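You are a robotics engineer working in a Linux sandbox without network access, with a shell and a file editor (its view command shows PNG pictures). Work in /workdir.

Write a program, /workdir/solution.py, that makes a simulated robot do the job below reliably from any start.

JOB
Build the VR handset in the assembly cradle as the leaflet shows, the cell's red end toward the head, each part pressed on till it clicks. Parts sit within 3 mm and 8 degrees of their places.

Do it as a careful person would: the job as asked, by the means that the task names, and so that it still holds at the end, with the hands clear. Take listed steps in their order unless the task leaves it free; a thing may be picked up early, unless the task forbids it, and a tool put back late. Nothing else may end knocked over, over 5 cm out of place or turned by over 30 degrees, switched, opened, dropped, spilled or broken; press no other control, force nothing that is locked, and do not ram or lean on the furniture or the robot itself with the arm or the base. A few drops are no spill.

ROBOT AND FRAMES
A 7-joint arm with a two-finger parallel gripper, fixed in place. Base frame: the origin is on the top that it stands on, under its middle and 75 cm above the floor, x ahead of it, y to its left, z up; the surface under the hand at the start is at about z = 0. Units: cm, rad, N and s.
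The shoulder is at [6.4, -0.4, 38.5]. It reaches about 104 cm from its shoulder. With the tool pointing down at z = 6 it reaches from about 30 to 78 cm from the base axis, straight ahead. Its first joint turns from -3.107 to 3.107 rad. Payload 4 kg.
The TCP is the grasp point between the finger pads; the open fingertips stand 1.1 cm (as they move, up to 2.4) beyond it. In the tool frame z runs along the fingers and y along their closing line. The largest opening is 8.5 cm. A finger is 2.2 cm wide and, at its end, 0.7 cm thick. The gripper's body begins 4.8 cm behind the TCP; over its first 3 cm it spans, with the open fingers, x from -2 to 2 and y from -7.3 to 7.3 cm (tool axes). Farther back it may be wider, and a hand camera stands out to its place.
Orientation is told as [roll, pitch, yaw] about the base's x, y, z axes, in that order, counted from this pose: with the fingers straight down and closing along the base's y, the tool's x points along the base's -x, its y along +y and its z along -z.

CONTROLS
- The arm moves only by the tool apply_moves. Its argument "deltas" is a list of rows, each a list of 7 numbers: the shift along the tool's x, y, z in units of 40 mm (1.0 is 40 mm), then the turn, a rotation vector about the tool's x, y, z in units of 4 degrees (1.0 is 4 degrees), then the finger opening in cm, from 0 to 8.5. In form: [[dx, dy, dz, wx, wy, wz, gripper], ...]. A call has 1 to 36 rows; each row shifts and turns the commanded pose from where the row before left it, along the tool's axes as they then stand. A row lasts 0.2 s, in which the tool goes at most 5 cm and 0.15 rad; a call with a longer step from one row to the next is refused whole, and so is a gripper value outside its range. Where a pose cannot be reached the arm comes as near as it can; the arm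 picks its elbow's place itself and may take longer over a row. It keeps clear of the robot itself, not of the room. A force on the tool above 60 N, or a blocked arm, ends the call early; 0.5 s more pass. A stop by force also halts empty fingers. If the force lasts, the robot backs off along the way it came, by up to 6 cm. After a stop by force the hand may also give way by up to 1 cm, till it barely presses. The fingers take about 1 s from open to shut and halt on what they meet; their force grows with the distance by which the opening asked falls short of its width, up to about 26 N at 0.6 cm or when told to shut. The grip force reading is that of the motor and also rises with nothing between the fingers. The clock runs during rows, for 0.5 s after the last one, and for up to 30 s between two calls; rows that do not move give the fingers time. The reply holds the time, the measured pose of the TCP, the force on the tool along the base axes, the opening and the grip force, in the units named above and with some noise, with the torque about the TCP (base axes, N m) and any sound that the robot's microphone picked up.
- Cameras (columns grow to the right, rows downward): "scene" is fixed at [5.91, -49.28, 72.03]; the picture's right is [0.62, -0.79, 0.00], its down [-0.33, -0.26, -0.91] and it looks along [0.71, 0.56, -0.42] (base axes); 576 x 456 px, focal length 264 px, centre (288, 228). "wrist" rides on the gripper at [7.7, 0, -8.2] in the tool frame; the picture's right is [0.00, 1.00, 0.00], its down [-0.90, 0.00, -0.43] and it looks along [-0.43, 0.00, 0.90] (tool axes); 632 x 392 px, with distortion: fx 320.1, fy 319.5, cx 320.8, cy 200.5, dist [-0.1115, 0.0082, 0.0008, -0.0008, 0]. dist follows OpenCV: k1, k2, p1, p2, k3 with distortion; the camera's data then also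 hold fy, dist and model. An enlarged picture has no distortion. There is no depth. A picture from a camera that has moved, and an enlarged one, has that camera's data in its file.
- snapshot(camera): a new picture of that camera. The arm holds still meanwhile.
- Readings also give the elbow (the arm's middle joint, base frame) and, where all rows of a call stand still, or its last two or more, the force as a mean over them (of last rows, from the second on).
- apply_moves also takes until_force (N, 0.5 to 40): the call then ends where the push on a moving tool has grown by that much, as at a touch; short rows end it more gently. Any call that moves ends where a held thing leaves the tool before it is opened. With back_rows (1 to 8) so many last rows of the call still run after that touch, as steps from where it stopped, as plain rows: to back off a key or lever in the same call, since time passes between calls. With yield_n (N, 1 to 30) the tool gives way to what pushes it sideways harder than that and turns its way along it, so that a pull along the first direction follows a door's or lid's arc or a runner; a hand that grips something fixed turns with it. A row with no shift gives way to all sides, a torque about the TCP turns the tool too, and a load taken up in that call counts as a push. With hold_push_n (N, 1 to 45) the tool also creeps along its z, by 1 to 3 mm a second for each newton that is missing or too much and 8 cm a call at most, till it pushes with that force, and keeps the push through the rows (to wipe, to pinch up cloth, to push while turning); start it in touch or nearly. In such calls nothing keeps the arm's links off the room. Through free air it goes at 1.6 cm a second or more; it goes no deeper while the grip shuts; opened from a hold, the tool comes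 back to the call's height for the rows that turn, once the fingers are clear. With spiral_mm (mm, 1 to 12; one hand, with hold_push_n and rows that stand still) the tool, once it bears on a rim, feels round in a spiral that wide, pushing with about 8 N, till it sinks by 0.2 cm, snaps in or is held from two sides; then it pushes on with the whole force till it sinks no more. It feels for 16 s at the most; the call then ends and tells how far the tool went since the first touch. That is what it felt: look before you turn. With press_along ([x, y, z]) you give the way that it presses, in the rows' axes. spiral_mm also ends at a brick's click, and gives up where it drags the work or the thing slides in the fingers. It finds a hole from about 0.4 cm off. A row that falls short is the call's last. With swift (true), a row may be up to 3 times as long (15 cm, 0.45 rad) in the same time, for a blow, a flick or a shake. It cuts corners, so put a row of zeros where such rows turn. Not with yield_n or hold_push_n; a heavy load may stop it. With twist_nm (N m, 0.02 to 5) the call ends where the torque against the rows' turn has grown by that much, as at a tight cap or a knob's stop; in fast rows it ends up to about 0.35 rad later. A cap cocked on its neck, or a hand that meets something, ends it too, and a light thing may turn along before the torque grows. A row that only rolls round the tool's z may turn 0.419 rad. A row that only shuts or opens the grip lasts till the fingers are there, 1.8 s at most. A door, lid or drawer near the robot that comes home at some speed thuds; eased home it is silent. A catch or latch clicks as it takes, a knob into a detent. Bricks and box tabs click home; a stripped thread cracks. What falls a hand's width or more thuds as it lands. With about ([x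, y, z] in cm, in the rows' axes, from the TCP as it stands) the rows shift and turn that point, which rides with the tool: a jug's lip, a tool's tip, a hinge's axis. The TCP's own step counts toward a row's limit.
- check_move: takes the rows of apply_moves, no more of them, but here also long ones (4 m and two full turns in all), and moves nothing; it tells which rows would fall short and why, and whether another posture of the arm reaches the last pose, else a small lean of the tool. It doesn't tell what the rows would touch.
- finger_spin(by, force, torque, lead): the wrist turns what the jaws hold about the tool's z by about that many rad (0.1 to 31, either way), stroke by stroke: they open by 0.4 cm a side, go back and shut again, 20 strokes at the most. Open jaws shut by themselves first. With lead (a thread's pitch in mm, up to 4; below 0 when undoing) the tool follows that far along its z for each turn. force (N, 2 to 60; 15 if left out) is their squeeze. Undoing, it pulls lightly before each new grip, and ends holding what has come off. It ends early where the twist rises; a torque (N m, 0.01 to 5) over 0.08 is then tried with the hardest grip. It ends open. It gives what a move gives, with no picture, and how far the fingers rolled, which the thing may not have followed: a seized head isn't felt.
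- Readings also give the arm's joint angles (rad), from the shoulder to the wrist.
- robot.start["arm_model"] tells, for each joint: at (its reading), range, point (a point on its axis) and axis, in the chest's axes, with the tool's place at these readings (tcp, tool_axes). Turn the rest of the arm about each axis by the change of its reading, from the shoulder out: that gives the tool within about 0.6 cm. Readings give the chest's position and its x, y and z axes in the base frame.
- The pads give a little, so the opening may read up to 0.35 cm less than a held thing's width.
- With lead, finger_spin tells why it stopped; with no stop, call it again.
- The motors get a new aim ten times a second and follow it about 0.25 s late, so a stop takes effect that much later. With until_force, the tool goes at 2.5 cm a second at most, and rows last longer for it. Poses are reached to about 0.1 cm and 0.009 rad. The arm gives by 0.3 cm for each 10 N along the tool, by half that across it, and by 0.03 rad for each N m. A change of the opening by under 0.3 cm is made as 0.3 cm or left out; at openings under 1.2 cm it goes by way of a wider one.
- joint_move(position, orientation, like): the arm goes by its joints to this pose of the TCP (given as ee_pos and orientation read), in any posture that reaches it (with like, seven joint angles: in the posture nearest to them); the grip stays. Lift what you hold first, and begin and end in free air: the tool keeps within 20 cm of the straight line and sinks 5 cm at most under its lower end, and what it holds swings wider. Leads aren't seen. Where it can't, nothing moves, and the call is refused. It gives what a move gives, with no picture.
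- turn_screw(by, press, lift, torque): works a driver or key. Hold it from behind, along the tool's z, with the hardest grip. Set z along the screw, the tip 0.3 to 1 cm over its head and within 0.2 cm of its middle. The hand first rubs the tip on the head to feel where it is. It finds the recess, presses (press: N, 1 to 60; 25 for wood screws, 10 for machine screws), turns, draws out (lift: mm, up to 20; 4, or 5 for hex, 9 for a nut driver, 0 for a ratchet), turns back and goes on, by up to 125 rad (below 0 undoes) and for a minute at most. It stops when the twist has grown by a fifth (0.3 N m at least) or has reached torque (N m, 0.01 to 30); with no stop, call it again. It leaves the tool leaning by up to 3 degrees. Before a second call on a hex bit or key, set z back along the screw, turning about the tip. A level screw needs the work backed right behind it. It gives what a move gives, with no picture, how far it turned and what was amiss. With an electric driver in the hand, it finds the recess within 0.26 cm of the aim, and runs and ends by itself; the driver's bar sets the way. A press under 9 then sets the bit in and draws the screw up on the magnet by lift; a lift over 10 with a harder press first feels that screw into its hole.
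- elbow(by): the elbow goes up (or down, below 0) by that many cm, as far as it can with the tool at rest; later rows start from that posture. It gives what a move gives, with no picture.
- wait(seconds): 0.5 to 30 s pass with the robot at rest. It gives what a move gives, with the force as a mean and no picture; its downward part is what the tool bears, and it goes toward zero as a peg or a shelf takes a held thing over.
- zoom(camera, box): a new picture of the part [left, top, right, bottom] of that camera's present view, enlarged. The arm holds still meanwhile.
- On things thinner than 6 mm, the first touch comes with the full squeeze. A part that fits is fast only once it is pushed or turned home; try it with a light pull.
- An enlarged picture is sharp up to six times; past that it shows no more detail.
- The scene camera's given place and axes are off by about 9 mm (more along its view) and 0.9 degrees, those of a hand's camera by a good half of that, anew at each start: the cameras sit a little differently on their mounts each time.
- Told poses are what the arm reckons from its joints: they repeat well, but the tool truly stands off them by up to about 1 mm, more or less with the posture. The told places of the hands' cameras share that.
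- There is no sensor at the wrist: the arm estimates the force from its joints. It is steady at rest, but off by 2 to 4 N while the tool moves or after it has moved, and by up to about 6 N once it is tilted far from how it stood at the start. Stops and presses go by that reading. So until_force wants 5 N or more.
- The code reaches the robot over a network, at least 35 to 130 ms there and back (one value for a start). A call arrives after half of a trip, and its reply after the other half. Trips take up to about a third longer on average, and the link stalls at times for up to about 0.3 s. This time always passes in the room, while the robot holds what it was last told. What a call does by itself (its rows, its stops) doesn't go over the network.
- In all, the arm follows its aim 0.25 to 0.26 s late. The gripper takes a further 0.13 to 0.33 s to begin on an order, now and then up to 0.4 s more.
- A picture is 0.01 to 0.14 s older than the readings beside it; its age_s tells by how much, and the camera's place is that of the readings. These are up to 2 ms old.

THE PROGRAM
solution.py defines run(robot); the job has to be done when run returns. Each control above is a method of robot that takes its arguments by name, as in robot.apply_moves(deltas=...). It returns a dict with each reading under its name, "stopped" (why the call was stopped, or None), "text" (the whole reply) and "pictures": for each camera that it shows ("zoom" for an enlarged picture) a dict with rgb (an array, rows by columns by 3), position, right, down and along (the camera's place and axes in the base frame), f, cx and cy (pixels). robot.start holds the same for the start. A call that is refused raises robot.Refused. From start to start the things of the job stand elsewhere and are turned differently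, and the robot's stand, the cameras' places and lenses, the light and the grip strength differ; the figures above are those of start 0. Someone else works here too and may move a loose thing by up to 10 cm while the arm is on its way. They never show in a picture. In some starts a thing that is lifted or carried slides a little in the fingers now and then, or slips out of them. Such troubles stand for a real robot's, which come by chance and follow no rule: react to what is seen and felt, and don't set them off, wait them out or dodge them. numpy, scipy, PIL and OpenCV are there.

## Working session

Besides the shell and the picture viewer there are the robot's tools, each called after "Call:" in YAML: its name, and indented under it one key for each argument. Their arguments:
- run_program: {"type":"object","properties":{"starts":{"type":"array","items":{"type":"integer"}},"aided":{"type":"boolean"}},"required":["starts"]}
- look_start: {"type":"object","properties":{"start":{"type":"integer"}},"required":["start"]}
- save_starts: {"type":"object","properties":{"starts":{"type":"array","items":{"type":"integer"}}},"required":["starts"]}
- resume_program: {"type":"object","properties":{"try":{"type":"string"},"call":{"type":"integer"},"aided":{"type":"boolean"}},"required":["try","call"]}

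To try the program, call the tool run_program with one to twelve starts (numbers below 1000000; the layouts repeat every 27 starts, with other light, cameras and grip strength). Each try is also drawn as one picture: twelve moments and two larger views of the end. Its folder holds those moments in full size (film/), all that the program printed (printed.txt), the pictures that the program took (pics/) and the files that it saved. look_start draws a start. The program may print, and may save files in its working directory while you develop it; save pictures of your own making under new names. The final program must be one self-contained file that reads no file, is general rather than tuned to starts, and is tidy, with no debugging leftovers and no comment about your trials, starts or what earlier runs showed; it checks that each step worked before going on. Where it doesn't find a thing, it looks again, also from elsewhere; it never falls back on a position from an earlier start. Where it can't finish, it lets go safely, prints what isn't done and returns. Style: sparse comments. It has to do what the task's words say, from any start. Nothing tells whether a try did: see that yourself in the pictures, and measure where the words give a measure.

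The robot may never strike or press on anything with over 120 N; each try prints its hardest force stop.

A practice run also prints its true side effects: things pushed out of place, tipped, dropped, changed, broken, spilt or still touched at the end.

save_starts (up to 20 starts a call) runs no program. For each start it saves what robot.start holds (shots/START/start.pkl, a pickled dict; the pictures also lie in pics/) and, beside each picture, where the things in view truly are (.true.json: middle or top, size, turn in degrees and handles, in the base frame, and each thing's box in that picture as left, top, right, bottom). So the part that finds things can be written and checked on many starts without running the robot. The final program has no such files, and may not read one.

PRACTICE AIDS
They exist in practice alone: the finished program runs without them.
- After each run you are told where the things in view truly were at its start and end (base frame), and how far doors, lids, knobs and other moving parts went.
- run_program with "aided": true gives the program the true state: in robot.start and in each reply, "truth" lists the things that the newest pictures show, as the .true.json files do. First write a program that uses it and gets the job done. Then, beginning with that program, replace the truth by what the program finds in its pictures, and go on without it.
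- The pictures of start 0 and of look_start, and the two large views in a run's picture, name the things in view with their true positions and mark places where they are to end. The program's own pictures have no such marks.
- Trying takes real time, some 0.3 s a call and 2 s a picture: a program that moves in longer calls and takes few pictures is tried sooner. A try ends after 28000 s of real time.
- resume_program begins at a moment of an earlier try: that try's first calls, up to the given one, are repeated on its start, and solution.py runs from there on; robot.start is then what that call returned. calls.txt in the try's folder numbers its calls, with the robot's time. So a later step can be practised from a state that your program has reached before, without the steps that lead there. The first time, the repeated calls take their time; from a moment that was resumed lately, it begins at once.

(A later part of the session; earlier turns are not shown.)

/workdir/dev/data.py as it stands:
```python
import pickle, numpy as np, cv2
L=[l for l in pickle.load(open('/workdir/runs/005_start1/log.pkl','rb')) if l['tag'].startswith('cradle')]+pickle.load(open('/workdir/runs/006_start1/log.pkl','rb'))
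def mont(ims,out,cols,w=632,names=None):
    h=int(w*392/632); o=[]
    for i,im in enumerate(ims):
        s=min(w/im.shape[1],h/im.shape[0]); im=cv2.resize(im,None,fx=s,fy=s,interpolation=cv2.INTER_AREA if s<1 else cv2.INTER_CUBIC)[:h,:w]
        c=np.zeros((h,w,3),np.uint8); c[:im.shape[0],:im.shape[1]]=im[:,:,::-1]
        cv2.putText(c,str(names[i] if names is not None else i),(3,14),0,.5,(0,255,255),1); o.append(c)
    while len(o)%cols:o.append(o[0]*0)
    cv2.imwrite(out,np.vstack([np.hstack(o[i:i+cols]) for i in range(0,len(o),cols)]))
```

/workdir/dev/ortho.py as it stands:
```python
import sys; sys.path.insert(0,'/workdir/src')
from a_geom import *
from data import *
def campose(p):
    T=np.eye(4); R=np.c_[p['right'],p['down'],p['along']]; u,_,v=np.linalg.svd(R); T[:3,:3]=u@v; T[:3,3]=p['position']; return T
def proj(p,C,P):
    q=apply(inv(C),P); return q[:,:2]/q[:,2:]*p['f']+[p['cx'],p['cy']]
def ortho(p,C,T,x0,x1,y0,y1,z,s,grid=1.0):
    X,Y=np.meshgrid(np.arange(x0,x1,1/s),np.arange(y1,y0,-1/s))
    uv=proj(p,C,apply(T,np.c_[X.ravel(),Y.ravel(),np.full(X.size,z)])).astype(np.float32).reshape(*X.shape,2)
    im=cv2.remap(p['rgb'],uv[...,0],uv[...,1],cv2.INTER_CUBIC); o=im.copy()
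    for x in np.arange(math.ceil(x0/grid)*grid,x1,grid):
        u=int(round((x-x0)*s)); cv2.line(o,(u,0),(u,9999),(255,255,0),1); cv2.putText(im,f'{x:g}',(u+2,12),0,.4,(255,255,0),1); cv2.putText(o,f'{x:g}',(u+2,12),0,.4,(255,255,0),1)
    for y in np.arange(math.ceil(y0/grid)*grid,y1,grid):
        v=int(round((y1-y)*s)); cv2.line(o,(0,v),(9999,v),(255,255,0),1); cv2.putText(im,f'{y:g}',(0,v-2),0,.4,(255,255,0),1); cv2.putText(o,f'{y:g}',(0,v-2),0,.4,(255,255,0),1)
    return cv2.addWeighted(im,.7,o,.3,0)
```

Call:
run_program:
  starts: [1]
  aided: true

```text
start 1: the program ran to its end; ended at 247 s after 186 calls; force stops 0; side effects: none; picture: runs/009_start1/film.png
truly, at the start (base frame, cm): lower shell middle [78.1, 16.9, 1.0], turned 23.0 degrees; circuit board middle [50.2, 5.6, 0.7], turned 43.0 degrees; square key middle [41.5, -2.3, 1.0], turned 15.0 degrees; square key middle [34.0, -5.1, 1.0], turned 19.0 degrees; face plate middle [52.4, -5.8, 0.9], turned 24.0 degrees; thumb cap middle [53.8, 20.3, 0.8], turned -36.0 degrees; battery cell middle [41.5, 5.0, 0.7], turned -31.0 degrees; battery cover middle [71.0, -3.8, 0.8], turned 160.0 degrees; leaflet middle [67.6, 30.6, 14.2], turned 1.0 degrees; parts rest middle [26.5, 6.5, 0.8], turned 0.0 degrees
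truly, at the end (base frame, cm): lower shell middle [50.2, 13.4, 1.6], turned 0.0 degrees; circuit board middle [45.5, 13.5, 2.5], turned 0.0 degrees; stick module middle [44.5, 13.5, 3.2], turned 180.0 degrees; square key middle [46.6, 14.5, 3.4], turned 0.0 degrees; square key middle [46.6, 12.5, 3.4], turned 0.0 degrees; face plate middle [45.5, 13.5, 2.8], turned 0.0 degrees; thumb cap middle [44.5, 13.5, 4.6], turned -126.0 degrees; battery cell middle [41.5, 5.0, 0.7], turned -31.0 degrees; battery cover middle [71.0, -3.8, 0.8], turned 160.0 degrees; parts rest middle [26.5, 6.5, 0.8], turned 0.0 degrees; leaflet middle [67.5, 31.9, 14.2], turned -2.0 degrees
truly, parts that move: right black folder cover flap turns from 0 (shut) to 180 (open) degrees: -0 at the start, -0 to -0 on the way, -0 at the end
n: p [45.44, 13.36, 4.57] aimz 4.56 F [-0.5, -0.3, 1.0] w 6.67 gf 0.0 {'mean force': [-0.34, 0.25, 1.23]}
after [-4.65  0.    2.25  0.    0.    0.  ] 0.0 [([45.5, 13.4, 2.8], 0.0, 0, [1.9, 3.7])]
===== cap
216.4 above: p [53.76, 20.24, 7.07] aimz 7.12 F [0.4, -0.6, -0.3] w 4.32 gf 0.0 
refined [0. 0. 0. 0. 0. 0.] 0.0
218.3 down: p [53.75, 20.26, 3.11] aimz 3.16 F [0.3, -1.1, 2.1] w 3.0 gf 0.0 
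219.7 shut: p [53.74, 20.26, 3.1] aimz 3.16 F [0.1, -0.6, 1.5] w 1.49 gf 33.6 {'mean force': [0.09, -0.75, 1.84]}
221.1 lifted: p [53.79, 20.29, 11.17] aimz 11.17 F [0.4, 0.7, -0.8] w 1.49 gf 33.5 
in hand [0. 0. 0. 0. 0. 0.] 0.0 [([44.4, 13.4, 7.8], -125.0, 1, [7.0, 8.5])]
226.8 rest: p [44.45, 13.36, 9.1] aimz 9.07 F [-0.9, -0.5, 0.7] w 1.75 gf 34.2 {'mean force': [-0.82, -0.77, 0.68]}
230.1 touch: p [44.53, 13.45, 7.12] aimz 7.12 F [-0.5, 0.6, 2.3] w 1.75 gf 34.1 {'stopped': "stopped in row 14: the force on the tool changed by as much as was asked; the commanded pose now lies on the row's line, as far along as 
part in cradle [-5.601  0.059  3.953  0.002  0.     0.005]
231.2 press: p [44.52, 13.45, 7.1] aimz 6.97 F [0.0, 0.7, 5.4] w 1.75 gf 34.0 {'mean force': [-0.02, 0.56, 5.27]}
232.4 press: p [44.54, 13.46, 7.09] aimz 6.82 F [-1.3, 0.4, 8.0] w 1.75 gf 33.6 {'mean force': [-1.4, 0.51, 7.97]}
233.6 press: p [44.54, 13.47, 7.08] aimz 6.67 F [-0.8, 0.2, 9.7] w 1.75 gf 34.0 {'mean force': [-0.93, 0.28, 9.95]}
234.8 press: p [44.54, 13.44, 6.98] aimz 6.52 F [-3.0, -0.3, 13.5] w 1.75 gf 33.8 {'mean force': [-2.86, -0.22, 13.4], 'heard': 'snap'}
236.0 press: p [44.54, 13.45, 6.98] aimz 6.37 F [-2.4, -0.4, 15.2] w 1.75 gf 33.7 {'mean force': [-2.33, -0.54, 15.33]}
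237.2 press: p [44.56, 13.46, 6.97] aimz 6.22 F [-3.2, -1.0, 19.6] w 1.75 gf 33.9 {'mean force': [-3.21, -0.9, 19.79]}
238.3 press: p [44.58, 13.45, 6.97] aimz 6.07 F [-3.8, 0.2, 22.3] w 1.75 gf 33.9 {'mean force': [-3.79, 0.22, 21.99]}
239.5 press: p [44.58, 13.46, 6.95] aimz 5.92 F [-4.6, 0.0, 26.6] w 1.75 gf 33.8 {'mean force': [-4.89, -0.06, 26.53]}
240.7 press: p [44.59, 13.46, 6.94] aimz 5.77 F [-5.6, -0.3, 29.0] w 1.75 gf 33.3 {'mean force': [-5.56, -0.19, 28.94]}
part in cradle [-5.538  0.073  3.773  0.003 -0.001  0.005]
241.8 relaxed: p [44.56, 13.43, 6.97] aimz 6.94 F [0.0, 1.8, 4.4] w 1.75 gf 34.0 
242.9 open: p [44.45, 13.41, 6.88] aimz 6.94 F [0.4, 0.9, 1.3] w 2.64 gf 0.0 {'mean force': [0.2, 1.02, 1.86]}
after [-5.65  0.    3.9   0.    0.    0.  ] 0.0 [([44.5, 13.5, 4.6], -126.0, 0, [3.9, 5.4])]
```

```bash
cd /workdir && sed -e "s/'mean force': //" -e "s/: the force on the tool.*//" runs/009_start1/printed.txt | cut -c1-130 | head -135; rm -f view/a.png; python3 -c "
import sys; sys.path.insert(0,'dev')
from data import *
F=pickle.load(open('runs/009_start1/log.pkl','rb'))
F=[l for l in F if 'before' not in l['tag']]
mont([l['pic']['rgb'] for l in F],'view/a.png',3,480,[l['tag'] for l in F])"
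```

```text
8.7 jump: p [49.93, 0.02, 22.0] aimz 22.00 F [0.7, 1.7, 0.4] w 8.51 gf 0.0 
[-0.126  0.543 -0.182  1.801  0.134  0.812 -0.12 ]
===== shell
11.7 above: p [75.44, 15.66, 6.93] aimz 6.93 F [-1.1, -0.4, 0.6] w 8.51 gf 0.1 
refined [0. 0. 0. 0. 0. 0.] 0.0
13.6 down: p [75.39, 15.74, 2.9] aimz 2.93 F [0.0, 0.7, 1.1] w 7.03 gf 0.1 
15.5 shut: p [75.39, 15.73, 2.92] aimz 2.93 F [0.1, 0.1, 2.1] w 5.81 gf 33.4 {[0.15, 0.58, 1.49]}
17.0 lifted: p [75.43, 15.71, 11.02] aimz 10.97 F [0.0, 0.6, -0.5] w 5.81 gf 33.6 
in hand [ 0. -0.  0.  0.  0.  0.] 0.0 [([50.1, 13.5, 4.6], 0.0, 0, [3.6, 5.7])]
22.0 rest: p [47.27, 13.4, 5.6] aimz 5.59 F [0.2, 0.2, 1.6] w 5.81 gf 33.5 {[0.18, 0.4, 1.55]}
25.3 touch: p [47.29, 13.36, 3.55] aimz 3.55 F [-0.3, 0.6, 2.5] w 5.81 gf 33.5 {'stopped': "stopped in row 14
part in cradle [ 0.053 -0.026  0.611  0.002  0.002  0.001]
26.5 press: p [47.29, 13.37, 3.54] aimz 3.40 F [-0.7, 0.5, 4.2] w 5.81 gf 34.0 {[-0.78, 0.45, 4.15]}
27.7 press: p [47.29, 13.37, 3.53] aimz 3.25 F [-1.9, 0.1, 8.7] w 5.81 gf 33.6 {[-1.98, 0.03, 8.67]}
28.9 press: p [47.29, 13.37, 3.53] aimz 3.10 F [-2.7, -0.3, 11.3] w 5.81 gf 33.4 {[-2.53, -0.2, 11.07]}
30.1 press: p [47.3, 13.37, 3.53] aimz 2.95 F [-3.5, -0.6, 15.5] w 5.81 gf 33.6 {[-3.62, -0.6, 15.4]}
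31.2 press: p [47.3, 13.37, 3.52] aimz 2.80 F [-4.1, -0.6, 17.7] w 5.81 gf 33.9 {[-4.13, -0.81, 17.65]}
32.4 press: p [47.3, 13.37, 3.52] aimz 2.65 F [-5.4, -1.5, 23.6] w 5.81 gf 33.7 {[-5.25, -1.2, 22.1]}
33.6 press: p [47.3, 13.37, 3.52] aimz 2.50 F [-5.8, -1.2, 24.5] w 5.81 gf 33.7 {[-5.73, -1.37, 24.31]}
34.8 press: p [47.3, 13.37, 3.52] aimz 2.35 F [-6.4, -1.6, 26.7] w 5.81 gf 33.4 {[-6.33, -1.68, 26.48]}
36.0 press: p [47.3, 13.39, 3.43] aimz 2.20 F [-7.2, -1.7, 29.3] w 5.81 gf 34.3 {[-7.17, -1.76, 29.23]}
part in cradle [0.069 0.006 0.497 0.002 0.    0.001]
37.1 relaxed: p [47.3, 13.39, 3.44] aimz 3.43 F [-0.7, 0.4, 2.3] w 5.81 gf 33.4 
38.3 open: p [47.3, 13.38, 3.43] aimz 3.43 F [-0.4, 0.4, 1.7] w 6.67 gf 0.0 {[-0.58, 0.48, 1.83]}
after [0.   0.   0.65 0.   0.   0.  ] 0.0 [([50.2, 13.4, 1.6], 0.0, 0, [0.6, 2.7])]
===== board
44.8 above: p [50.93, 6.35, 7.0] aimz 6.99 F [0.1, -1.2, 0.2] w 5.21 gf 0.1 
refined [0. 0. 0. 0. 0. 0.] 0.0
46.6 down: p [50.98, 6.32, 2.96] aimz 2.99 F [-0.5, 0.7, 1.0] w 3.89 gf 0.1 
48.0 shut: p [50.97, 6.32, 2.98] aimz 2.99 F [-0.2, 0.8, 1.4] w 2.67 gf 34.2 {[-0.31, 0.55, 1.24]}
49.4 lifted: p [50.95, 6.33, 10.97] aimz 10.99 F [1.1, -0.2, -1.0] w 2.67 gf 33.9 
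in hand [ 0.  0. -0.  0.  0.  0.] 0.0 [([45.5, 13.5, 5.8], 0.0, 0, [5.1, 6.5])]
53.8 rest: p [46.57, 13.42, 7.14] aimz 7.12 F [0.2, 2.1, 0.7] w 2.67 gf 33.7 {[0.39, 2.05, 0.87]}
57.4 touch: p [46.6, 13.43, 4.91] aimz 4.91 F [-0.7, 2.1, 2.4] w 2.67 gf 34.1 {'stopped': "stopped in row 15
part in cradle [-4.631  0.028  1.917 -0.002 -0.     0.001]
58.5 press: p [46.62, 13.43, 4.91] aimz 4.76 F [-1.0, 2.0, 3.8] w 2.67 gf 34.3 {[-0.88, 1.92, 3.69]}
59.7 press: p [46.65, 13.44, 4.89] aimz 4.61 F [-1.5, 1.7, 8.0] w 2.67 gf 33.9 {[-1.73, 1.58, 8.02]}
60.9 press: p [46.66, 13.43, 4.87] aimz 4.46 F [-1.0, 1.4, 9.6] w 2.67 gf 33.9 {[-1.15, 1.41, 9.97]}
62.1 press: p [46.68, 13.44, 4.85] aimz 4.31 F [-1.8, 1.1, 13.8] w 2.67 gf 33.9 {[-2.02, 1.06, 13.94]}
63.3 press: p [46.68, 13.43, 4.77] aimz 4.16 F [-2.2, 0.7, 14.6] w 2.67 gf 34.1 {[-2.21, 0.64, 14.83], 'heard': 'snap'}
64.4 press: p [46.7, 13.44, 4.76] aimz 4.01 F [-2.8, 0.7, 19.0] w 2.67 gf 33.7 {[-2.91, 0.55, 18.65]}
65.6 press: p [46.7, 13.44, 4.76] aimz 3.86 F [-3.7, 0.4, 21.1] w 2.67 gf 34.0 {[-3.63, 0.33, 21.24]}
66.8 press: p [46.7, 13.45, 4.76] aimz 3.71 F [-4.7, 0.2, 25.6] w 2.67 gf 33.9 {[-4.65, -0.02, 25.22]}
68.0 press: p [46.71, 13.46, 4.76] aimz 3.56 F [-5.2, -0.4, 27.9] w 2.67 gf 34.1 {[-5.29, -0.27, 27.93]}
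part in cradle [-4.509  0.06   1.762 -0.002 -0.004 -0.001]
69.0 relaxed: p [46.61, 13.36, 4.79] aimz 4.76 F [0.3, 2.5, 1.8] w 2.67 gf 33.5 
70.2 open: p [46.61, 13.36, 4.78] aimz 4.76 F [0.2, 2.4, 1.2] w 3.6 gf 0.0 {[0.29, 2.39, 1.33]}
after [-4.65  0.    2.12  0.    0.    0.  ] 0.0 [([45.5, 13.4, 2.5], 0.0, 0, [1.8, 3.1])]
===== module
77.2 above: p [18.04, 24.03, 6.8] aimz 6.83 F [-0.9, -0.3, -0.4] w 4.09 gf 0.1 
refined [0. 0. 0. 0. 0. 0.] 0.0
79.1 down: p [18.03, 23.93, 2.87] aimz 2.85 F [-0.1, -0.6, 1.4] w 2.81 gf 0.1 
80.5 shut: p [18.03, 23.93, 2.88] aimz 2.85 F [-0.2, -0.2, 1.5] w 1.58 gf 34.0 {[-0.09, -0.36, 1.41]}
81.7 lifted: p [18.1, 23.92, 10.9] aimz 10.85 F [1.3, -0.4, -1.1] w 1.58 gf 10.0 
in hand [ 0. -0. -0.  0.  0.  0.] 0.0 [([44.6, 13.4, 6.3], 180.0, 0, [5.1, 7.5])]
86.8 rest: p [44.49, 13.42, 7.09] aimz 7.11 F [-0.5, 0.8, 0.6] w 1.58 gf 34.2 {[-0.4, 0.75, 0.63]}
90.0 touch: p [44.49, 13.45, 5.13] aimz 5.13 F [-0.9, 0.4, 1.8] w 1.58 gf 33.9 {'stopped': "stopped in row 13
part in cradle [-5.63   0.053  2.288 -0.    -0.004 -0.001]
91.1 press: p [44.5, 13.46, 5.12] aimz 4.98 F [-1.4, -0.1, 6.0] w 1.58 gf 33.6 {[-1.4, 0.09, 5.24]}
92.3 press: p [44.51, 13.46, 5.11] aimz 4.83 F [-2.0, -0.3, 8.3] w 1.58 gf 33.9 {[-2.08, -0.21, 8.24]}
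93.5 press: p [44.51, 13.47, 5.11] aimz 4.68 F [-2.9, -0.3, 10.3] w 1.58 gf 34.0 {[-2.66, -0.37, 10.58]}
94.7 press: p [44.51, 13.48, 5.1] aimz 4.53 F [-3.8, -0.6, 15.0] w 1.58 gf 34.1 {[-3.67, -0.68, 14.99]}
95.8 press: p [44.51, 13.48, 5.09] aimz 4.38 F [-4.3, -0.8, 17.2] w 1.58 gf 33.9 {[-4.2, -0.88, 17.35]}
97.0 press: p [44.46, 13.46, 5.0] aimz 4.23 F [-4.2, -0.6, 19.5] w 1.58 gf 33.9 {[-4.66, -0.73, 19.73], 'heard': 'snap'}
98.2 press: p [44.46, 13.47, 5.0] aimz 4.08 F [-5.2, -0.6, 22.5] w 1.58 gf 33.9 {[-4.97, -0.71, 22.42]}
99.4 press: p [44.48, 13.48, 4.91] aimz 3.93 F [-5.2, -0.7, 23.8] w 1.58 gf 34.0 {[-5.24, -0.53, 23.6]}
100.6 press: p [44.51, 13.5, 4.8] aimz 3.78 F [-5.4, -0.7, 24.7] w 1.58 gf 33.6 {[-5.41, -0.83, 24.64]}
101.8 press: p [44.5, 13.52, 4.73] aimz 3.63 F [-5.0, -0.8, 26.1] w 1.58 gf 33.5 {[-5.22, -0.77, 26.14]}
103.0 press: p [44.52, 13.51, 4.7] aimz 3.48 F [-5.7, 0.4, 28.5] w 1.58 gf 34.1 {[-5.89, 0.35, 28.51]}
part in cradle [-5.6    0.119  1.858  0.002 -0.004 -0.003]
104.0 relaxed: p [44.44, 13.39, 4.74] aimz 4.70 F [-0.2, 2.1, 1.8] w 1.58 gf 33.6 
105.2 open: p [44.43, 13.38, 4.74] aimz 4.70 F [-0.7, 0.8, 1.4] w 2.41 gf 0.1 {[-0.53, 1.23, 1.61]}
after [-5.65  0.    2.28  0.    0.    0.  ] 0.0 [([44.5, 13.4, 3.2], -180.0, 0, [2.0, 4.5])]
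===== key
112.3 above: p [41.43, -2.28, 7.3] aimz 7.32 F [-0.1, -0.8, 0.5] w 3.83 gf 0.1 
refined [0. 0. 0. 0. 0. 0.] 0.0
114.1 down: p [41.43, -2.27, 3.32] aimz 3.32 F [1.0, -0.4, 2.1] w 2.51 gf 0.0 
115.9 shut: p [41.43, -2.27, 3.33] aimz 3.32 F [1.0, -0.6, 2.1] w 1.29 gf 33.6 {[1.05, -0.44, 2.04]}
117.3 lifted: p [41.47, -2.25, 11.34] aimz 11.33 F [0.4, -0.1, -0.7] w 1.29 gf 33.8 
in hand [0. 0. 0. 0. 0. 0.] 0.0 [([46.6, 14.4, 6.7], 0.0, 0, [5.7, 7.6]), ([34.0, -5.1, 1.0], 19.0, 0, [0.0, 1.9])]
121.6 rest: p [46.62, 14.39, 8.07] aimz 8.07 F [-0.6, 0.7, 1.0] w 1.29 gf 33.7 {[-0.55, 0.8, 1.08]}
125.0 touch: p [46.66, 14.42, 5.87] aimz 5.87 F [-1.0, 0.1, 1.3] w 1.29 gf 33.9 {'stopped': "stopped in row 14
part in cradle [-3.482  1.019  2.544 -0.002  0.003  0.001]
126.2 press: p [46.67, 14.43, 5.86] aimz 5.72 F [-1.9, -0.5, 4.7] w 1.29 gf 34.3 {[-1.83, -0.34, 4.6]}
127.3 press: p [46.66, 14.44, 5.85] aimz 5.57 F [-1.4, -0.2, 6.5] w 1.29 gf 33.4 {[-1.33, -0.45, 6.65]}
128.5 press: p [46.67, 14.43, 5.84] aimz 5.42 F [-1.6, 0.1, 8.5] w 1.29 gf 34.2 {[-1.73, 0.51, 8.6]}
129.7 press: p [46.65, 14.43, 5.75] aimz 5.27 F [-2.9, -0.4, 12.2] w 1.29 gf 33.5 {[-3.0, -0.6, 11.89], 'heard': 'snap'}
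130.9 press: p [46.67, 14.43, 5.75] aimz 5.12 F [-4.3, 0.4, 13.8] w 1.29 gf 33.4 {[-4.24, 0.47, 13.88]}
132.1 press: p [46.68, 14.44, 5.74] aimz 4.97 F [-4.1, -1.0, 18.1] w 1.29 gf 33.7 {[-4.1, -1.05, 18.0]}
133.2 press: p [46.68, 14.44, 5.74] aimz 4.82 F [-4.7, -0.1, 20.0] w 1.29 gf 33.8 {[-4.7, -0.02, 20.05]}
134.4 press: p [46.68, 14.45, 5.73] aimz 4.67 F [-5.7, -0.4, 24.5] w 1.29 gf 34.3 {[-5.75, -0.42, 24.56]}
135.6 press: p [46.69, 14.46, 5.73] aimz 4.52 F [-6.1, -0.4, 26.3] w 1.29 gf 34.0 {[-6.3, -0.59, 26.73]}
136.8 press: p [46.69, 14.48, 5.66] aimz 4.37 F [-7.4, -0.9, 30.1] w 1.29 gf 34.2 {[-7.21, -1.01, 30.21]}
part in cradle [-3.449  1.092  2.334  0.002  0.002  0.001]
137.9 relaxed: p [46.66, 14.43, 5.68] aimz 5.66 F [-0.8, 1.1, 3.0] w 1.29 gf 33.7 
139.6 open: p [46.66, 14.35, 5.66] aimz 5.66 F [1.4, 1.3, 1.7] w 2.08 gf 0.2 {[0.88, 1.57, 1.82]}
after [-3.55  1.    2.75  0.    0.    0.  ] 0.0 [([46.6, 14.4, 3.4], 0.0, 0, [2.4, 4.3]), ([34.0, -5.1, 1.0], 19.0, 0, [0.0, 1.9])
===== key2
150.0 above: p [33.95, -5.13, 7.37] aimz 7.33 F [0.5, -0.2, 0.7] w 3.83 gf 0.0 
refined [0. 0. 0. 0. 0. 0.] 0.0
151.9 down: p [33.94, -5.03, 3.4] aimz 3.35 F [-0.5, -0.4, 1.3] w 2.57 gf 0.0 
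153.3 shut: p [33.93, -5.03, 3.4] aimz 3.35 F [-0.3, -0.4, 1.3] w 1.32 gf 33.6 {[-0.4, -0.39, 1.41]}
155.4 lifted: p [34.06, -5.14, 11.43] aimz 11.38 F [-0.9, 0.5, -1.6] w 1.32 gf 33.3 
in hand [ 0.  0. -0.  0.  0.  0.] 0.0 [([46.6, 14.4, 3.4], 0.0, 0, [2.4, 4.3]), ([46.6, 12.3, 6.6], 0.0, 0, [5.6, 7.5])]
160.3 rest: p [46.59, 12.32, 8.09] aimz 8.08 F [0.1, 1.2, 0.8] w 1.29 gf 34.3 {[0.07, 1.2, 0.97]}
163.8 touch: p [46.6, 12.41, 5.93] aimz 5.93 F [-0.5, 0.8, 3.4] w 1.29 gf 34.5 {'stopped': "stopped in row 14
part in cradle [-3.54  -0.985  2.604  0.     0.003 -0.001]
164.9 press: p [46.61, 12.39, 5.93] aimz 5.78 F [-0.9, 2.2, 4.8] w 1.29 gf 34.2 {[-0.96, 2.25, 4.69]}
166.1 press: p [46.63, 12.39, 5.91] aimz 5.63 F [-2.0, 2.0, 9.3] w 1.29 gf 33.6 {[-2.0, 2.14, 9.1]}
167.3 press: p [46.64, 12.4, 5.9] aimz 5.48 F [-2.4, 1.8, 11.3] w 1.29 gf 33.5 {[-2.61, 1.97, 11.41]}
168.5 press: p [46.61, 12.47, 5.77] aimz 5.33 F [-3.6, 1.3, 13.5] w 1.29 gf 33.2 {[-3.44, 1.6, 13.26], 'heard': 'snap'}
169.7 press: p [46.63, 12.47, 5.77] aimz 5.18 F [-3.9, 1.2, 15.5] w 1.29 gf 34.0 {[-4.05, 1.26, 15.74]}
170.8 press: p [46.64, 12.47, 5.77] aimz 5.03 F [-3.7, 0.8, 19.8] w 1.29 gf 33.8 {[-3.59, 0.87, 19.69]}
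172.0 press: p [46.65, 12.47, 5.77] aimz 4.88 F [-3.9, 0.6, 21.7] w 1.29 gf 33.8 {[-4.09, 0.68, 21.86]}
173.2 press: p [46.66, 12.47, 5.76] aimz 4.73 F [-5.4, 0.2, 26.6] w 1.29 gf 34.1 {[-5.26, 0.19, 26.41]}
174.4 press: p [46.66, 12.47, 5.75] aimz 4.58 F [-5.9, 0.1, 28.6] w 1.29 gf 34.1 {[-5.82, -0.07, 28.65]}
part in cradle [-3.47  -0.925  2.424  0.     0.     0.001]
175.4 relaxed: p [46.65, 12.46, 5.78] aimz 5.75 F [0.1, 2.1, 4.2] w 1.29 gf 34.4 
176.7 open: p [46.54, 12.35, 5.67] aimz 5.75 F [-0.4, 0.3, 1.5] w 2.08 gf 0.1 {[-0.07, 1.2, 2.57]}
after [-3.55 -1.    2.75  0.    0.    0.  ] 0.0 [([46.5, 14.4, 3.4], 0.0, 0, [2.4, 4.3]), ([46.5, 12.4, 3.4], 0.0, 0, [2.4, 4.3])]
===== plate
183.7 above: p [52.36, -5.86, 6.64] aimz 6.63 F [0.6, -0.6, 0.9] w 8.51 gf 0.1 
refined [0. 0. 0. 0. 0. 0.] 0.0
185.5 down: p [52.35, -5.81, 2.68] aimz 2.64 F [0.3, 1.5, 1.9] w 7.0 gf 0.0 
187.4 shut: p [52.36, -5.81, 2.69] aimz 2.64 F [0.0, 1.4, 2.2] w 5.81 gf 32.9 {[0.18, 1.49, 2.08]}
188.6 lifted: p [52.35, -5.81, 10.74] aimz 10.69 F [0.5, 0.3, -1.2] w 5.81 gf 33.1 
in hand [-0.  0.  0.  0.  0.  0.] 0.0 [([45.5, 13.5, 6.0], 0.0, 0, [5.1, 7.0])]
193.1 rest: p [45.51, 13.39, 6.86] aimz 6.87 F [-0.5, -1.6, 1.2] w 5.81 gf 33.1 {[-0.76, -1.61, 1.26]}
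196.2 touch: p [45.51, 13.43, 4.7] aimz 4.70 F [-0.7, 0.2, 1.1] w 5.81 gf 33.2 {'stopped': "stopped in row 13
part in cradle [-4.616  0.029  2.067 -0.002 -0.002  0.002]
197.3 press: p [45.52, 13.43, 4.69] aimz 4.55 F [-0.9, 0.1, 3.3] w 5.81 gf 33.0 {[-1.02, -0.06, 3.25]}
198.5 press: p [45.54, 13.44, 4.68] aimz 4.40 F [-2.0, -0.3, 7.8] w 5.81 gf 33.4 {[-1.95, -0.39, 7.74]}
199.7 press: p [45.56, 13.45, 4.68] aimz 4.25 F [-1.2, -0.5, 9.5] w 5.81 gf 33.5 {[-1.26, -0.5, 9.57]}
200.9 press: p [45.58, 13.45, 4.68] aimz 4.10 F [-2.3, 0.4, 13.9] w 5.81 gf 33.4 {[-2.35, 0.35, 13.88]}
202.1 press: p [45.59, 13.46, 4.67] aimz 3.95 F [-2.9, -1.0, 16.1] w 5.81 gf 33.5 {[-2.9, -0.98, 16.37]}
```

View /workdir/view/a.png

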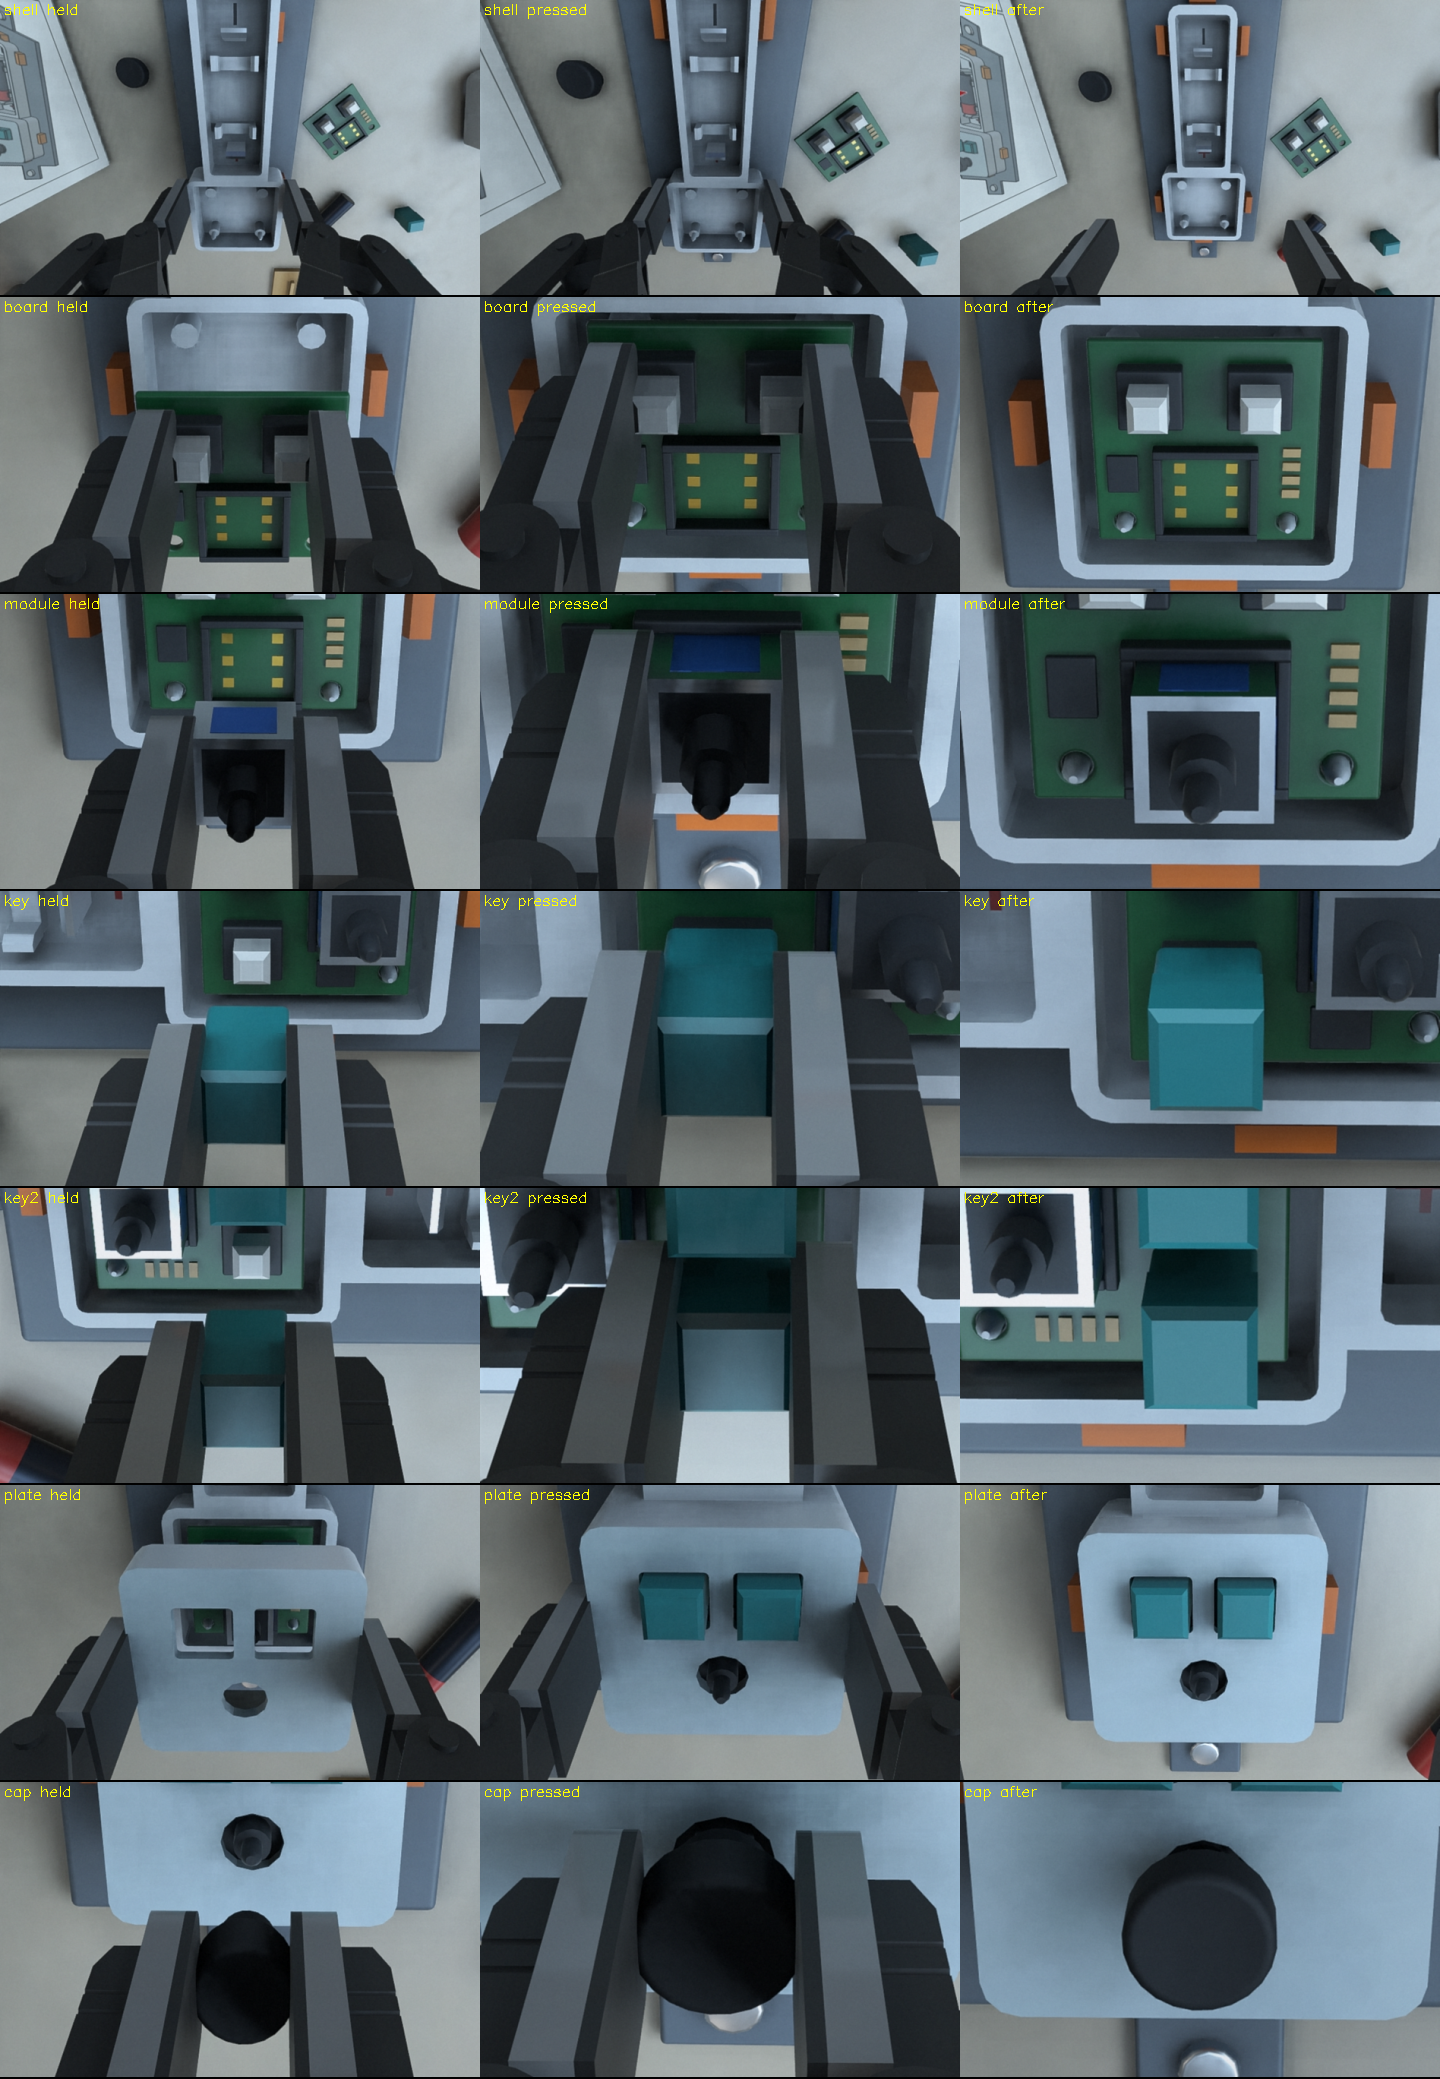

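```bash
cd /workdir && sed -e "s/'mean force': //" -e "s/: the force on the tool.*//" runs/009_start1/printed.txt | cut -c1-130 | sed -n 136,146p; tail -5 runs/009_start1/calls.txt | cut -c1-150; cat dev/pm.py | head -90; cat dev/fitm.py
```

```text
203.2 press: p [45.59, 13.46, 4.66] aimz 3.80 F [-4.2, -0.1, 20.8] w 5.81 gf 33.9 {[-4.32, -0.09, 20.73]}
204.4 press: p [45.56, 13.45, 4.57] aimz 3.65 F [-4.8, 0.3, 21.8] w 5.81 gf 33.9 {[-4.75, 0.3, 21.77], 'heard': 'snap'}
205.6 press: p [45.56, 13.46, 4.56] aimz 3.50 F [-4.7, -0.7, 23.8] w 5.81 gf 33.3 {[-4.61, -0.98, 23.83]}
206.8 press: p [45.56, 13.46, 4.56] aimz 3.35 F [-5.6, 0.2, 28.3] w 5.81 gf 33.9 {[-5.75, 0.02, 28.23]}
part in cradle [-4.558  0.064  1.927  0.    -0.005  0.001]
207.8 relaxed: p [45.44, 13.37, 4.57] aimz 4.56 F [-0.5, 0.8, 1.8] w 5.81 gf 33.1 
209.0 open: p [45.44, 13.36, 4.57] aimz 4.56 F [-0.5, -0.3, 1.0] w 6.67 gf 0.0 {[-0.34, 0.25, 1.23]}
after [-4.65  0.    2.25  0.    0.    0.  ] 0.0 [([45.5, 13.4, 2.8], 0.0, 0, [1.9, 3.7])]
===== cap
216.4 above: p [53.76, 20.24, 7.07] aimz 7.12 F [0.4, -0.6, -0.3] w 4.32 gf 0.0 
refined [0. 0. 0. 0. 0. 0.] 0.0
182 242.9 s apply_moves
183 244.3 s apply_moves
184 246.1 s apply_moves
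185 246.2 s zoom
186 247.2 s apply_moves
import sys; sys.path.insert(0,'/workdir/src')
exec(open('/workdir/src/a_geom.py').read()); exec(open('/workdir/src/c_view.py').read())
class NS(dict):
    __getattr__=dict.__getitem__
def S(c,*r,edges=True): return (c,np.vstack(r),edges)
def cradle(p):
    so=[S('slate',rect(-p.hx,p.hx,-p.hy,p.hy,0.15,.2),rect(-p.hx,p.hx,-p.hy,p.hy,p.h-.2,.2),rect(-p.hx+.03,p.hx-.03,-p.hy+.03,p.hy-.03,p.h-.1,.2),rect(-p.hx+.1,p.hx-.1,-p.hy+.1,p.hy-.1,p.h-.03,.2),rect(-p.hx+.2,p.hx-.2,-p.hy+.2,p.hy-.2,p.h,.2)),S('slate',box(-p.tx,p.tx,-p.ty,p.ty,0,p.th))]
    for x,y,a in [(-p.ex,0,pi),(p.ex,0,0),(p.x1,p.y1,pi/2),(p.x1,-p.y1,-pi/2),(p.x2,p.y2,pi/2),(p.x2,-p.y2,-pi/2)]:
        so.append(S('orange',apply(flat(x,y,0,a),np.vstack([box(0,p.sw,-p.sl,p.sl,p.h,p.sz1),rect(p.sc,p.sw,-p.sl,p.sl,p.sz2)]))))
    return so,[]
def shell(p):
    h=p.h
    so=[S('pale',prism(rect(-p.l,-p.l+2*p.w,-p.w,p.w,0,.6),.3),edges=False),S('pale',prism(rect(-2,p.l,-p.v,p.v,0,(.65,0,0,.65)),.3),edges=False)]
    for b in [(-7.5,-7.22,-2.6,2.6),(-2.08,-1.8,-2.6,2.6),(-7.3,-2,2.57,2.86),(-7.3,-2,-2.86,-2.57),(-2,-1.4,-1.7,1.7),(-2,7.3,1.47,1.76),(-2,7.3,-1.76,-1.47),(7.2,7.5,-1.5,1.5)]: so.append(S('pale',box(*b,0,1.95),edges=False))
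    head=rect(-p.l,-p.l+2*p.w,-p.w,p.w,h,.6); tail=rect(-p.l+2*p.w,p.l,-p.v,p.v,h,(.65,0,0,.65))
    lo=[np.vstack([head,tail[5:],tail[:5]]),square(p.wi,h,-p.l+p.w,0,.2),rect(p.t0,p.t1,-p.vi,p.vi,h,.2)]
    for s in(1,-1):
        so+=[S('pale',prism(circle(p.pr,.3,p.px0,s*p.py,12),p.pz)),S('pale',prism(circle(p.pr,.3,p.px1,s*p.py,12),p.pz))]
        for x in (p.c0,p.c1): lo.append(rect(x-p.cw,x+p.cw,*sorted([s*p.cy0,s*p.cy1]),p.cz))
    return so,lo
def board(p):
    so=[S('green',prism(square(p.w,0),p.t))]; lo=[]
    for s in(1,-1):
        so+=[S('black',prism(square(p.bw,p.t,p.kx,s*p.ky),p.bz)),S('pale',prism(square(p.sw,p.bz,p.kx,s*p.ky),p.sz1),square(p.sw2,p.sz2,p.kx,s*p.ky))]
        lo+=[circle(p.hr,p.t,p.hx,s*p.hy,12)]+[square(p.gw,p.t,p.mx+d*p.gx,s*p.gy) for d in(-1,0,1)]
    for k in range(4):
        so.append(S('black',apply(flat(p.mx,0,0,k*pi/2),np.vstack([box(p.fi,p.fo,-p.fo,p.fo,p.t,p.fz)])),edges=False))
    lo+=[square(p.fo,p.t,p.mx),square(p.fo,p.fz,p.mx),square(p.fi,p.fz,p.mx),square(p.fi,p.t,p.mx)]
    so.append(S('black',box(p.cx0,p.cx1,p.cy0,p.cy1,p.t,p.cz)))
    lo+=[rect(p.ax+k*p.ad-.08,p.ax+k*p.ad+.08,p.ay0,p.ay1,p.az) for k in range(4)]
    return so,lo
def key(p):
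    return [S('teal',prism(square(p.w0,0,radius=.1),p.z0)),S('teal',prism(square(p.w,p.z0),p.z1),square(p.w2,p.z2))],[]
def plate(p):
    return [S('pale',prism(square(p.w,p.z0,radius=p.r),p.z))],[circle(p.hr,p.z,p.hx,0,12)]+[square(p.kw,p.z,p.kx,s*p.ky,.08) for s in(1,-1)]
def cap(p):
    return [S('black',prism(circle(p.r0,0),p.z0)),S('black',circle(p.r-.08,p.z0),prism(circle(p.r,p.z0+.1),p.z-.2),circle(p.r-.06,p.z-.06),circle(p.r-.2,p.z))],[]
def cell(p):
    X=pose((0,0,0.7),(0,pi/2,0))
    return [S('red',apply(X,prism(circle(p.r,p.x0),p.x1))),S('black',apply(X,prism(circle(p.r,p.x1),2.5)))],[]
def cover(p):
    return [S('pale',prism(rect(-p.l,p.l,-p.w,p.w,p.z0,(p.r,0,0,p.r)),p.z))],[rect(p.sx+k*p.sd-p.sw,p.sx+k*p.sd+p.sw,-p.sy,p.sy,p.sz) for k in(-1,0,1)]
def module(p):
    so=[S('metal',prism(square(p.w,0),p.z)),S('black',prism(circle(p.r0,p.z,n=12),p.z1)),S('black',prism(circle(p.r1,p.z1,n=12),p.z2),circle(p.r2,p.z3,n=12))]
    return so,[square(p.wi,p.z+.01)]+[apply(flat(yaw=k*pi/2),[(p.w+.01,y,z) for y,z in[(-p.bw,p.b0),(p.bw,p.b0),(p.bw,p.b1),(-p.bw,p.b1)]]) for k in range(4)]
PM=dict(
cradle=(cradle,dict(hx=9.15,hy=4.5,h=.6,tx=11.35,ty=1.2,th=.3,ex=7.62,x1=-4.65,y1=2.97,x2=6.35,y2=1.87,sw=.7,sl=.7,sz1=1.1,sz2=1.6,sc=.3)),
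shell=(shell,dict(h=2.0,l=7.55,w=2.9,v=1.8,wi=2.54,t0=-1.35,t1=7.15,vi=1.42,pr=.35,px0=-6.37,px1=-2.93,py=1.62,pz=1.4,c0=1.15,c1=4.35,cw=.3,cy0=.85,cy1=1.02,cz=2.05)),
board=(board,dict(w=2.15,t=.16,bw=.6,kx=1.13,ky=1.02,bz=.55,sw=.38,sz1=1.05,sw2=.3,sz2=1.33,hr=.21,hx=-1.72,hy=1.62,gw=.11,mx=-1.0,gx=.5,gy=.5,fi=.85,fo=1.02,fz=.5,cx0=-1,cx1=-.2,cy0=1.33,cy1=1.93,cz=.26,ax=-1.03,ad=.3,ay0=-1.85,ay1=-1.52,az=.22)),
key=(key,dict(w0=.62,z0=.8,w=.65,z1=1.7,w2=.55,z2=1.9)),
plate=(plate,dict(w=2.9,z0=.35,r=.6,z=1.8,hr=.6,hx=-1.0,kw=.74,kx=1.1,ky=1.01)),
cap=(cap,dict(r0=.5,z0=.7,r=.9,z=1.5)),
cell=(cell,dict(r=.7,x0=-2.35,x1=-1.2)),
cover=(cover,dict(l=4.62,w=1.8,z0=.5,r=.65,z=1.5,sx=2.75,sd=.5,sw=.09,sy=1.7,sz=1.52)),
module=(module,dict(w=.8,z=1.15,r0=.36,z1=1.65,r1=.22,z2=2.2,r2=.12,z3=2.45,wi=.63,bw=.5,b0=.25,b1=.95)),
)
def build(n,p,step=.1):
    so,lo=PM[n][0](NS(p)); return Model([Solid(c,v,edges=e) for c,v,e in so],lo,step)
def verts(n,p):
    so,lo=PM[n][0](NS(p)); return [v for c,v,e in so],lo
def basis(n,p,m,step=.1):
    # derivative of the edge samples by each parameter
    so,lo=verts(n,p); seg=[]; o=0
    for s in m.solids:
        if s.edges:
            N=s.hull.equations[:,:3]
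            for f,(c,ot) in enumerate(zip(s.hull.simplices,s.hull.neighbors)):
                for k,g in enumerate(ot):
                    if f<g and N[f]@N[g]<.9999: seg.append(np.delete(c,k)+o)
        o+=len(s.points)
    for l in lo:
        seg+=[(o+i,o+(i+1)%len(l)) for i in range(len(l))]; o+=len(l)
    V=np.vstack(so+lo); I=[]
    for a,b in seg:
        k=int(norm(V[b]-V[a])/step+.7); I+=[(a,b,(j+.5)/k) for j in range(k)]
    I=np.array(I); a,b,t=I[:,0].astype(int),I[:,1].astype(int),I[:,2:]
    assert np.allclose(V[a]*(1-t)+V[b]*t,m.points)
    out=[]
    for k in p:
        so,lo=verts(n,{**p,k:p[k]+1e-4}); D=(np.vstack(so+lo)-V)/1e-4; out.append(D[a]*(1-t)+D[b]*t)
    return np.array(out)
from pm import *
from data import *
from ortho import campose
from scipy.spatial import cKDTree
for l in L: l['tag']=l['tag'].rstrip('HT')
E=np.load('E.npy'); d=math.radians
P=dict(cradle=flat(50.15,13.35,0,-.01),shell=flat(78.1,16.85,0,d(23)),board=flat(50.2,5.55,0,d(43)),key=flat(41.5,-2.3,0,d(15)),plate=flat(52.4,-5.8,0,d(24)),cap=flat(53.8,20.3),cell=flat(41.5,5,0,d(-31)),cover=flat(71,-3.8,0,d(160)),module=flat(18.1,24,0,d(175)))
par={n:dict(PM[n][1]) for n in P}
V=[(l['tag'],View(l['pic'],campose(l['pic']),E)) for l in L if l['tag'] in P]
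off=np.zeros((len(V),6)); fs=0
for it,reach in enumerate([.15,.12,.1,.1,.1,.08,.08,.06,.06,.05,.05,.04,.04,.03,.03,.03]):
    M={n:build(n,par[n]) for n in P}; B={n:basis(n,par[n],M[n]) for n in P}
    idx={}; k=7
    for n in P: idx[n]=k; k+=4+len(par[n])
    v0=k; k+=6*len(V)
    H=np.zeros((k,k)); g=np.zeros(k); rms={}
    for vi,(n,v) in enumerate(V):
        f0=L[[i for i,l in enumerate(L) if l['tag'] in P][vi]]['pic']['f']; v.f=f0*(1+fs)
        def cam(e,o): 
            C=v.tool@E@pose(e[:3],e[3:6]); C[:3,3]+=o[:3]; C[:3,:3]=pose(turn=o[3:])[:3,:3]@C[:3,:3]; return C
        v.camera=cam(np.zeros(6),off[vi])
        pts,uv,nr=v.expected(M[n],P[n],most=1500); s=v.f/norm(P[n][:3,3]-v.eye)
        if len(pts)==0: continue
        dd,w=v.edges_near(uv,nr,max(2,reach*s)); tgt=uv+dd[:,None]*nr
        ids=cKDTree(M[n].points).query(pts)[1]
        def r(x):
            v.f=f0*(1+fs+x[6])
            return ((v.pixels(apply(inv(cam(x[:6],off[vi]+x[-6:]))@P[n]@flat(*x[7:11]),pts+np.tensordot(x[11:-6],B[n][:,ids],1)))-tgt)*nr).sum(1)
        m=17+len(par[n]); r0=r(np.zeros(m)); J=np.array([(r(e*1e-5)-r0)/1e-5 for e in np.eye(m)]).T; r(np.zeros(m))
        ww=w**2/(1+(r0/max(.7,reach*s/3))**2)**2/ (len(r0)/60)
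        c=np.r_[0:7,idx[n]:idx[n]+4+len(par[n]),v0+6*vi:v0+6*vi+6]
        H[np.ix_(c,c)]+=J.T@(J*ww[:,None]); g[c]+=J.T@(ww*r0); rms.setdefault(n,[]).append(np.median(abs(r0[w>.5])))
    def prior(i,val,sg): H[i,i]+=1/sg**2; g[i]+=val/sg**2
    prior(6,fs,.003)
    for n in P:
        prior(idx[n]+2,P[n][2,3],.05); prior(idx[n]+3,0,.3)
        for j,kk in enumerate(par[n]): prior(idx[n]+4+j,par[n][kk]-PM[n][1][kk],.001 if it<3 else .1)
    for vi in range(len(V)):
        for j in range(6): prior(v0+6*vi+j,off[vi,j],.025 if j<3 else .0007)
    x=-np.linalg.solve(H,g); E=E@pose(x[:3],x[3:6]); fs+=x[6]; off+=x[v0:].reshape(-1,6)
    for n in P:
        P[n]=P[n]@flat(*x[idx[n]:idx[n]+4])
        for j,kk in enumerate(par[n]): par[n][kk]+=x[idx[n]+4+j]
print(twist(E).round(4),fs,off.std(0).round(4))
for n in P: print(n,P[n][:3,3].round(3),round(math.degrees(heading(P[n])),1),np.mean(rms[n]).round(2),' '.join(f'{k}={v:.3f}' for k,v in par[n].items()))
ims=[]
for n,v in V:
    im=v.rgb.astype(np.uint8).copy()
    for u in v.expected(M[n],P[n],most=2500)[1]: cv2.circle(im,tuple((u*16).astype(int)),10,(255,0,255),-1,cv2.LINE_AA,4)
    ims.append(im)
sel=[6,9,15,17,18,22,27,33,37,43,50,54]
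mont([ims[i] for i in sel],'../view/a.png',3,632,sel)
pickle.dump((E,P,par,off),open('fit.pkl','wb'))
```

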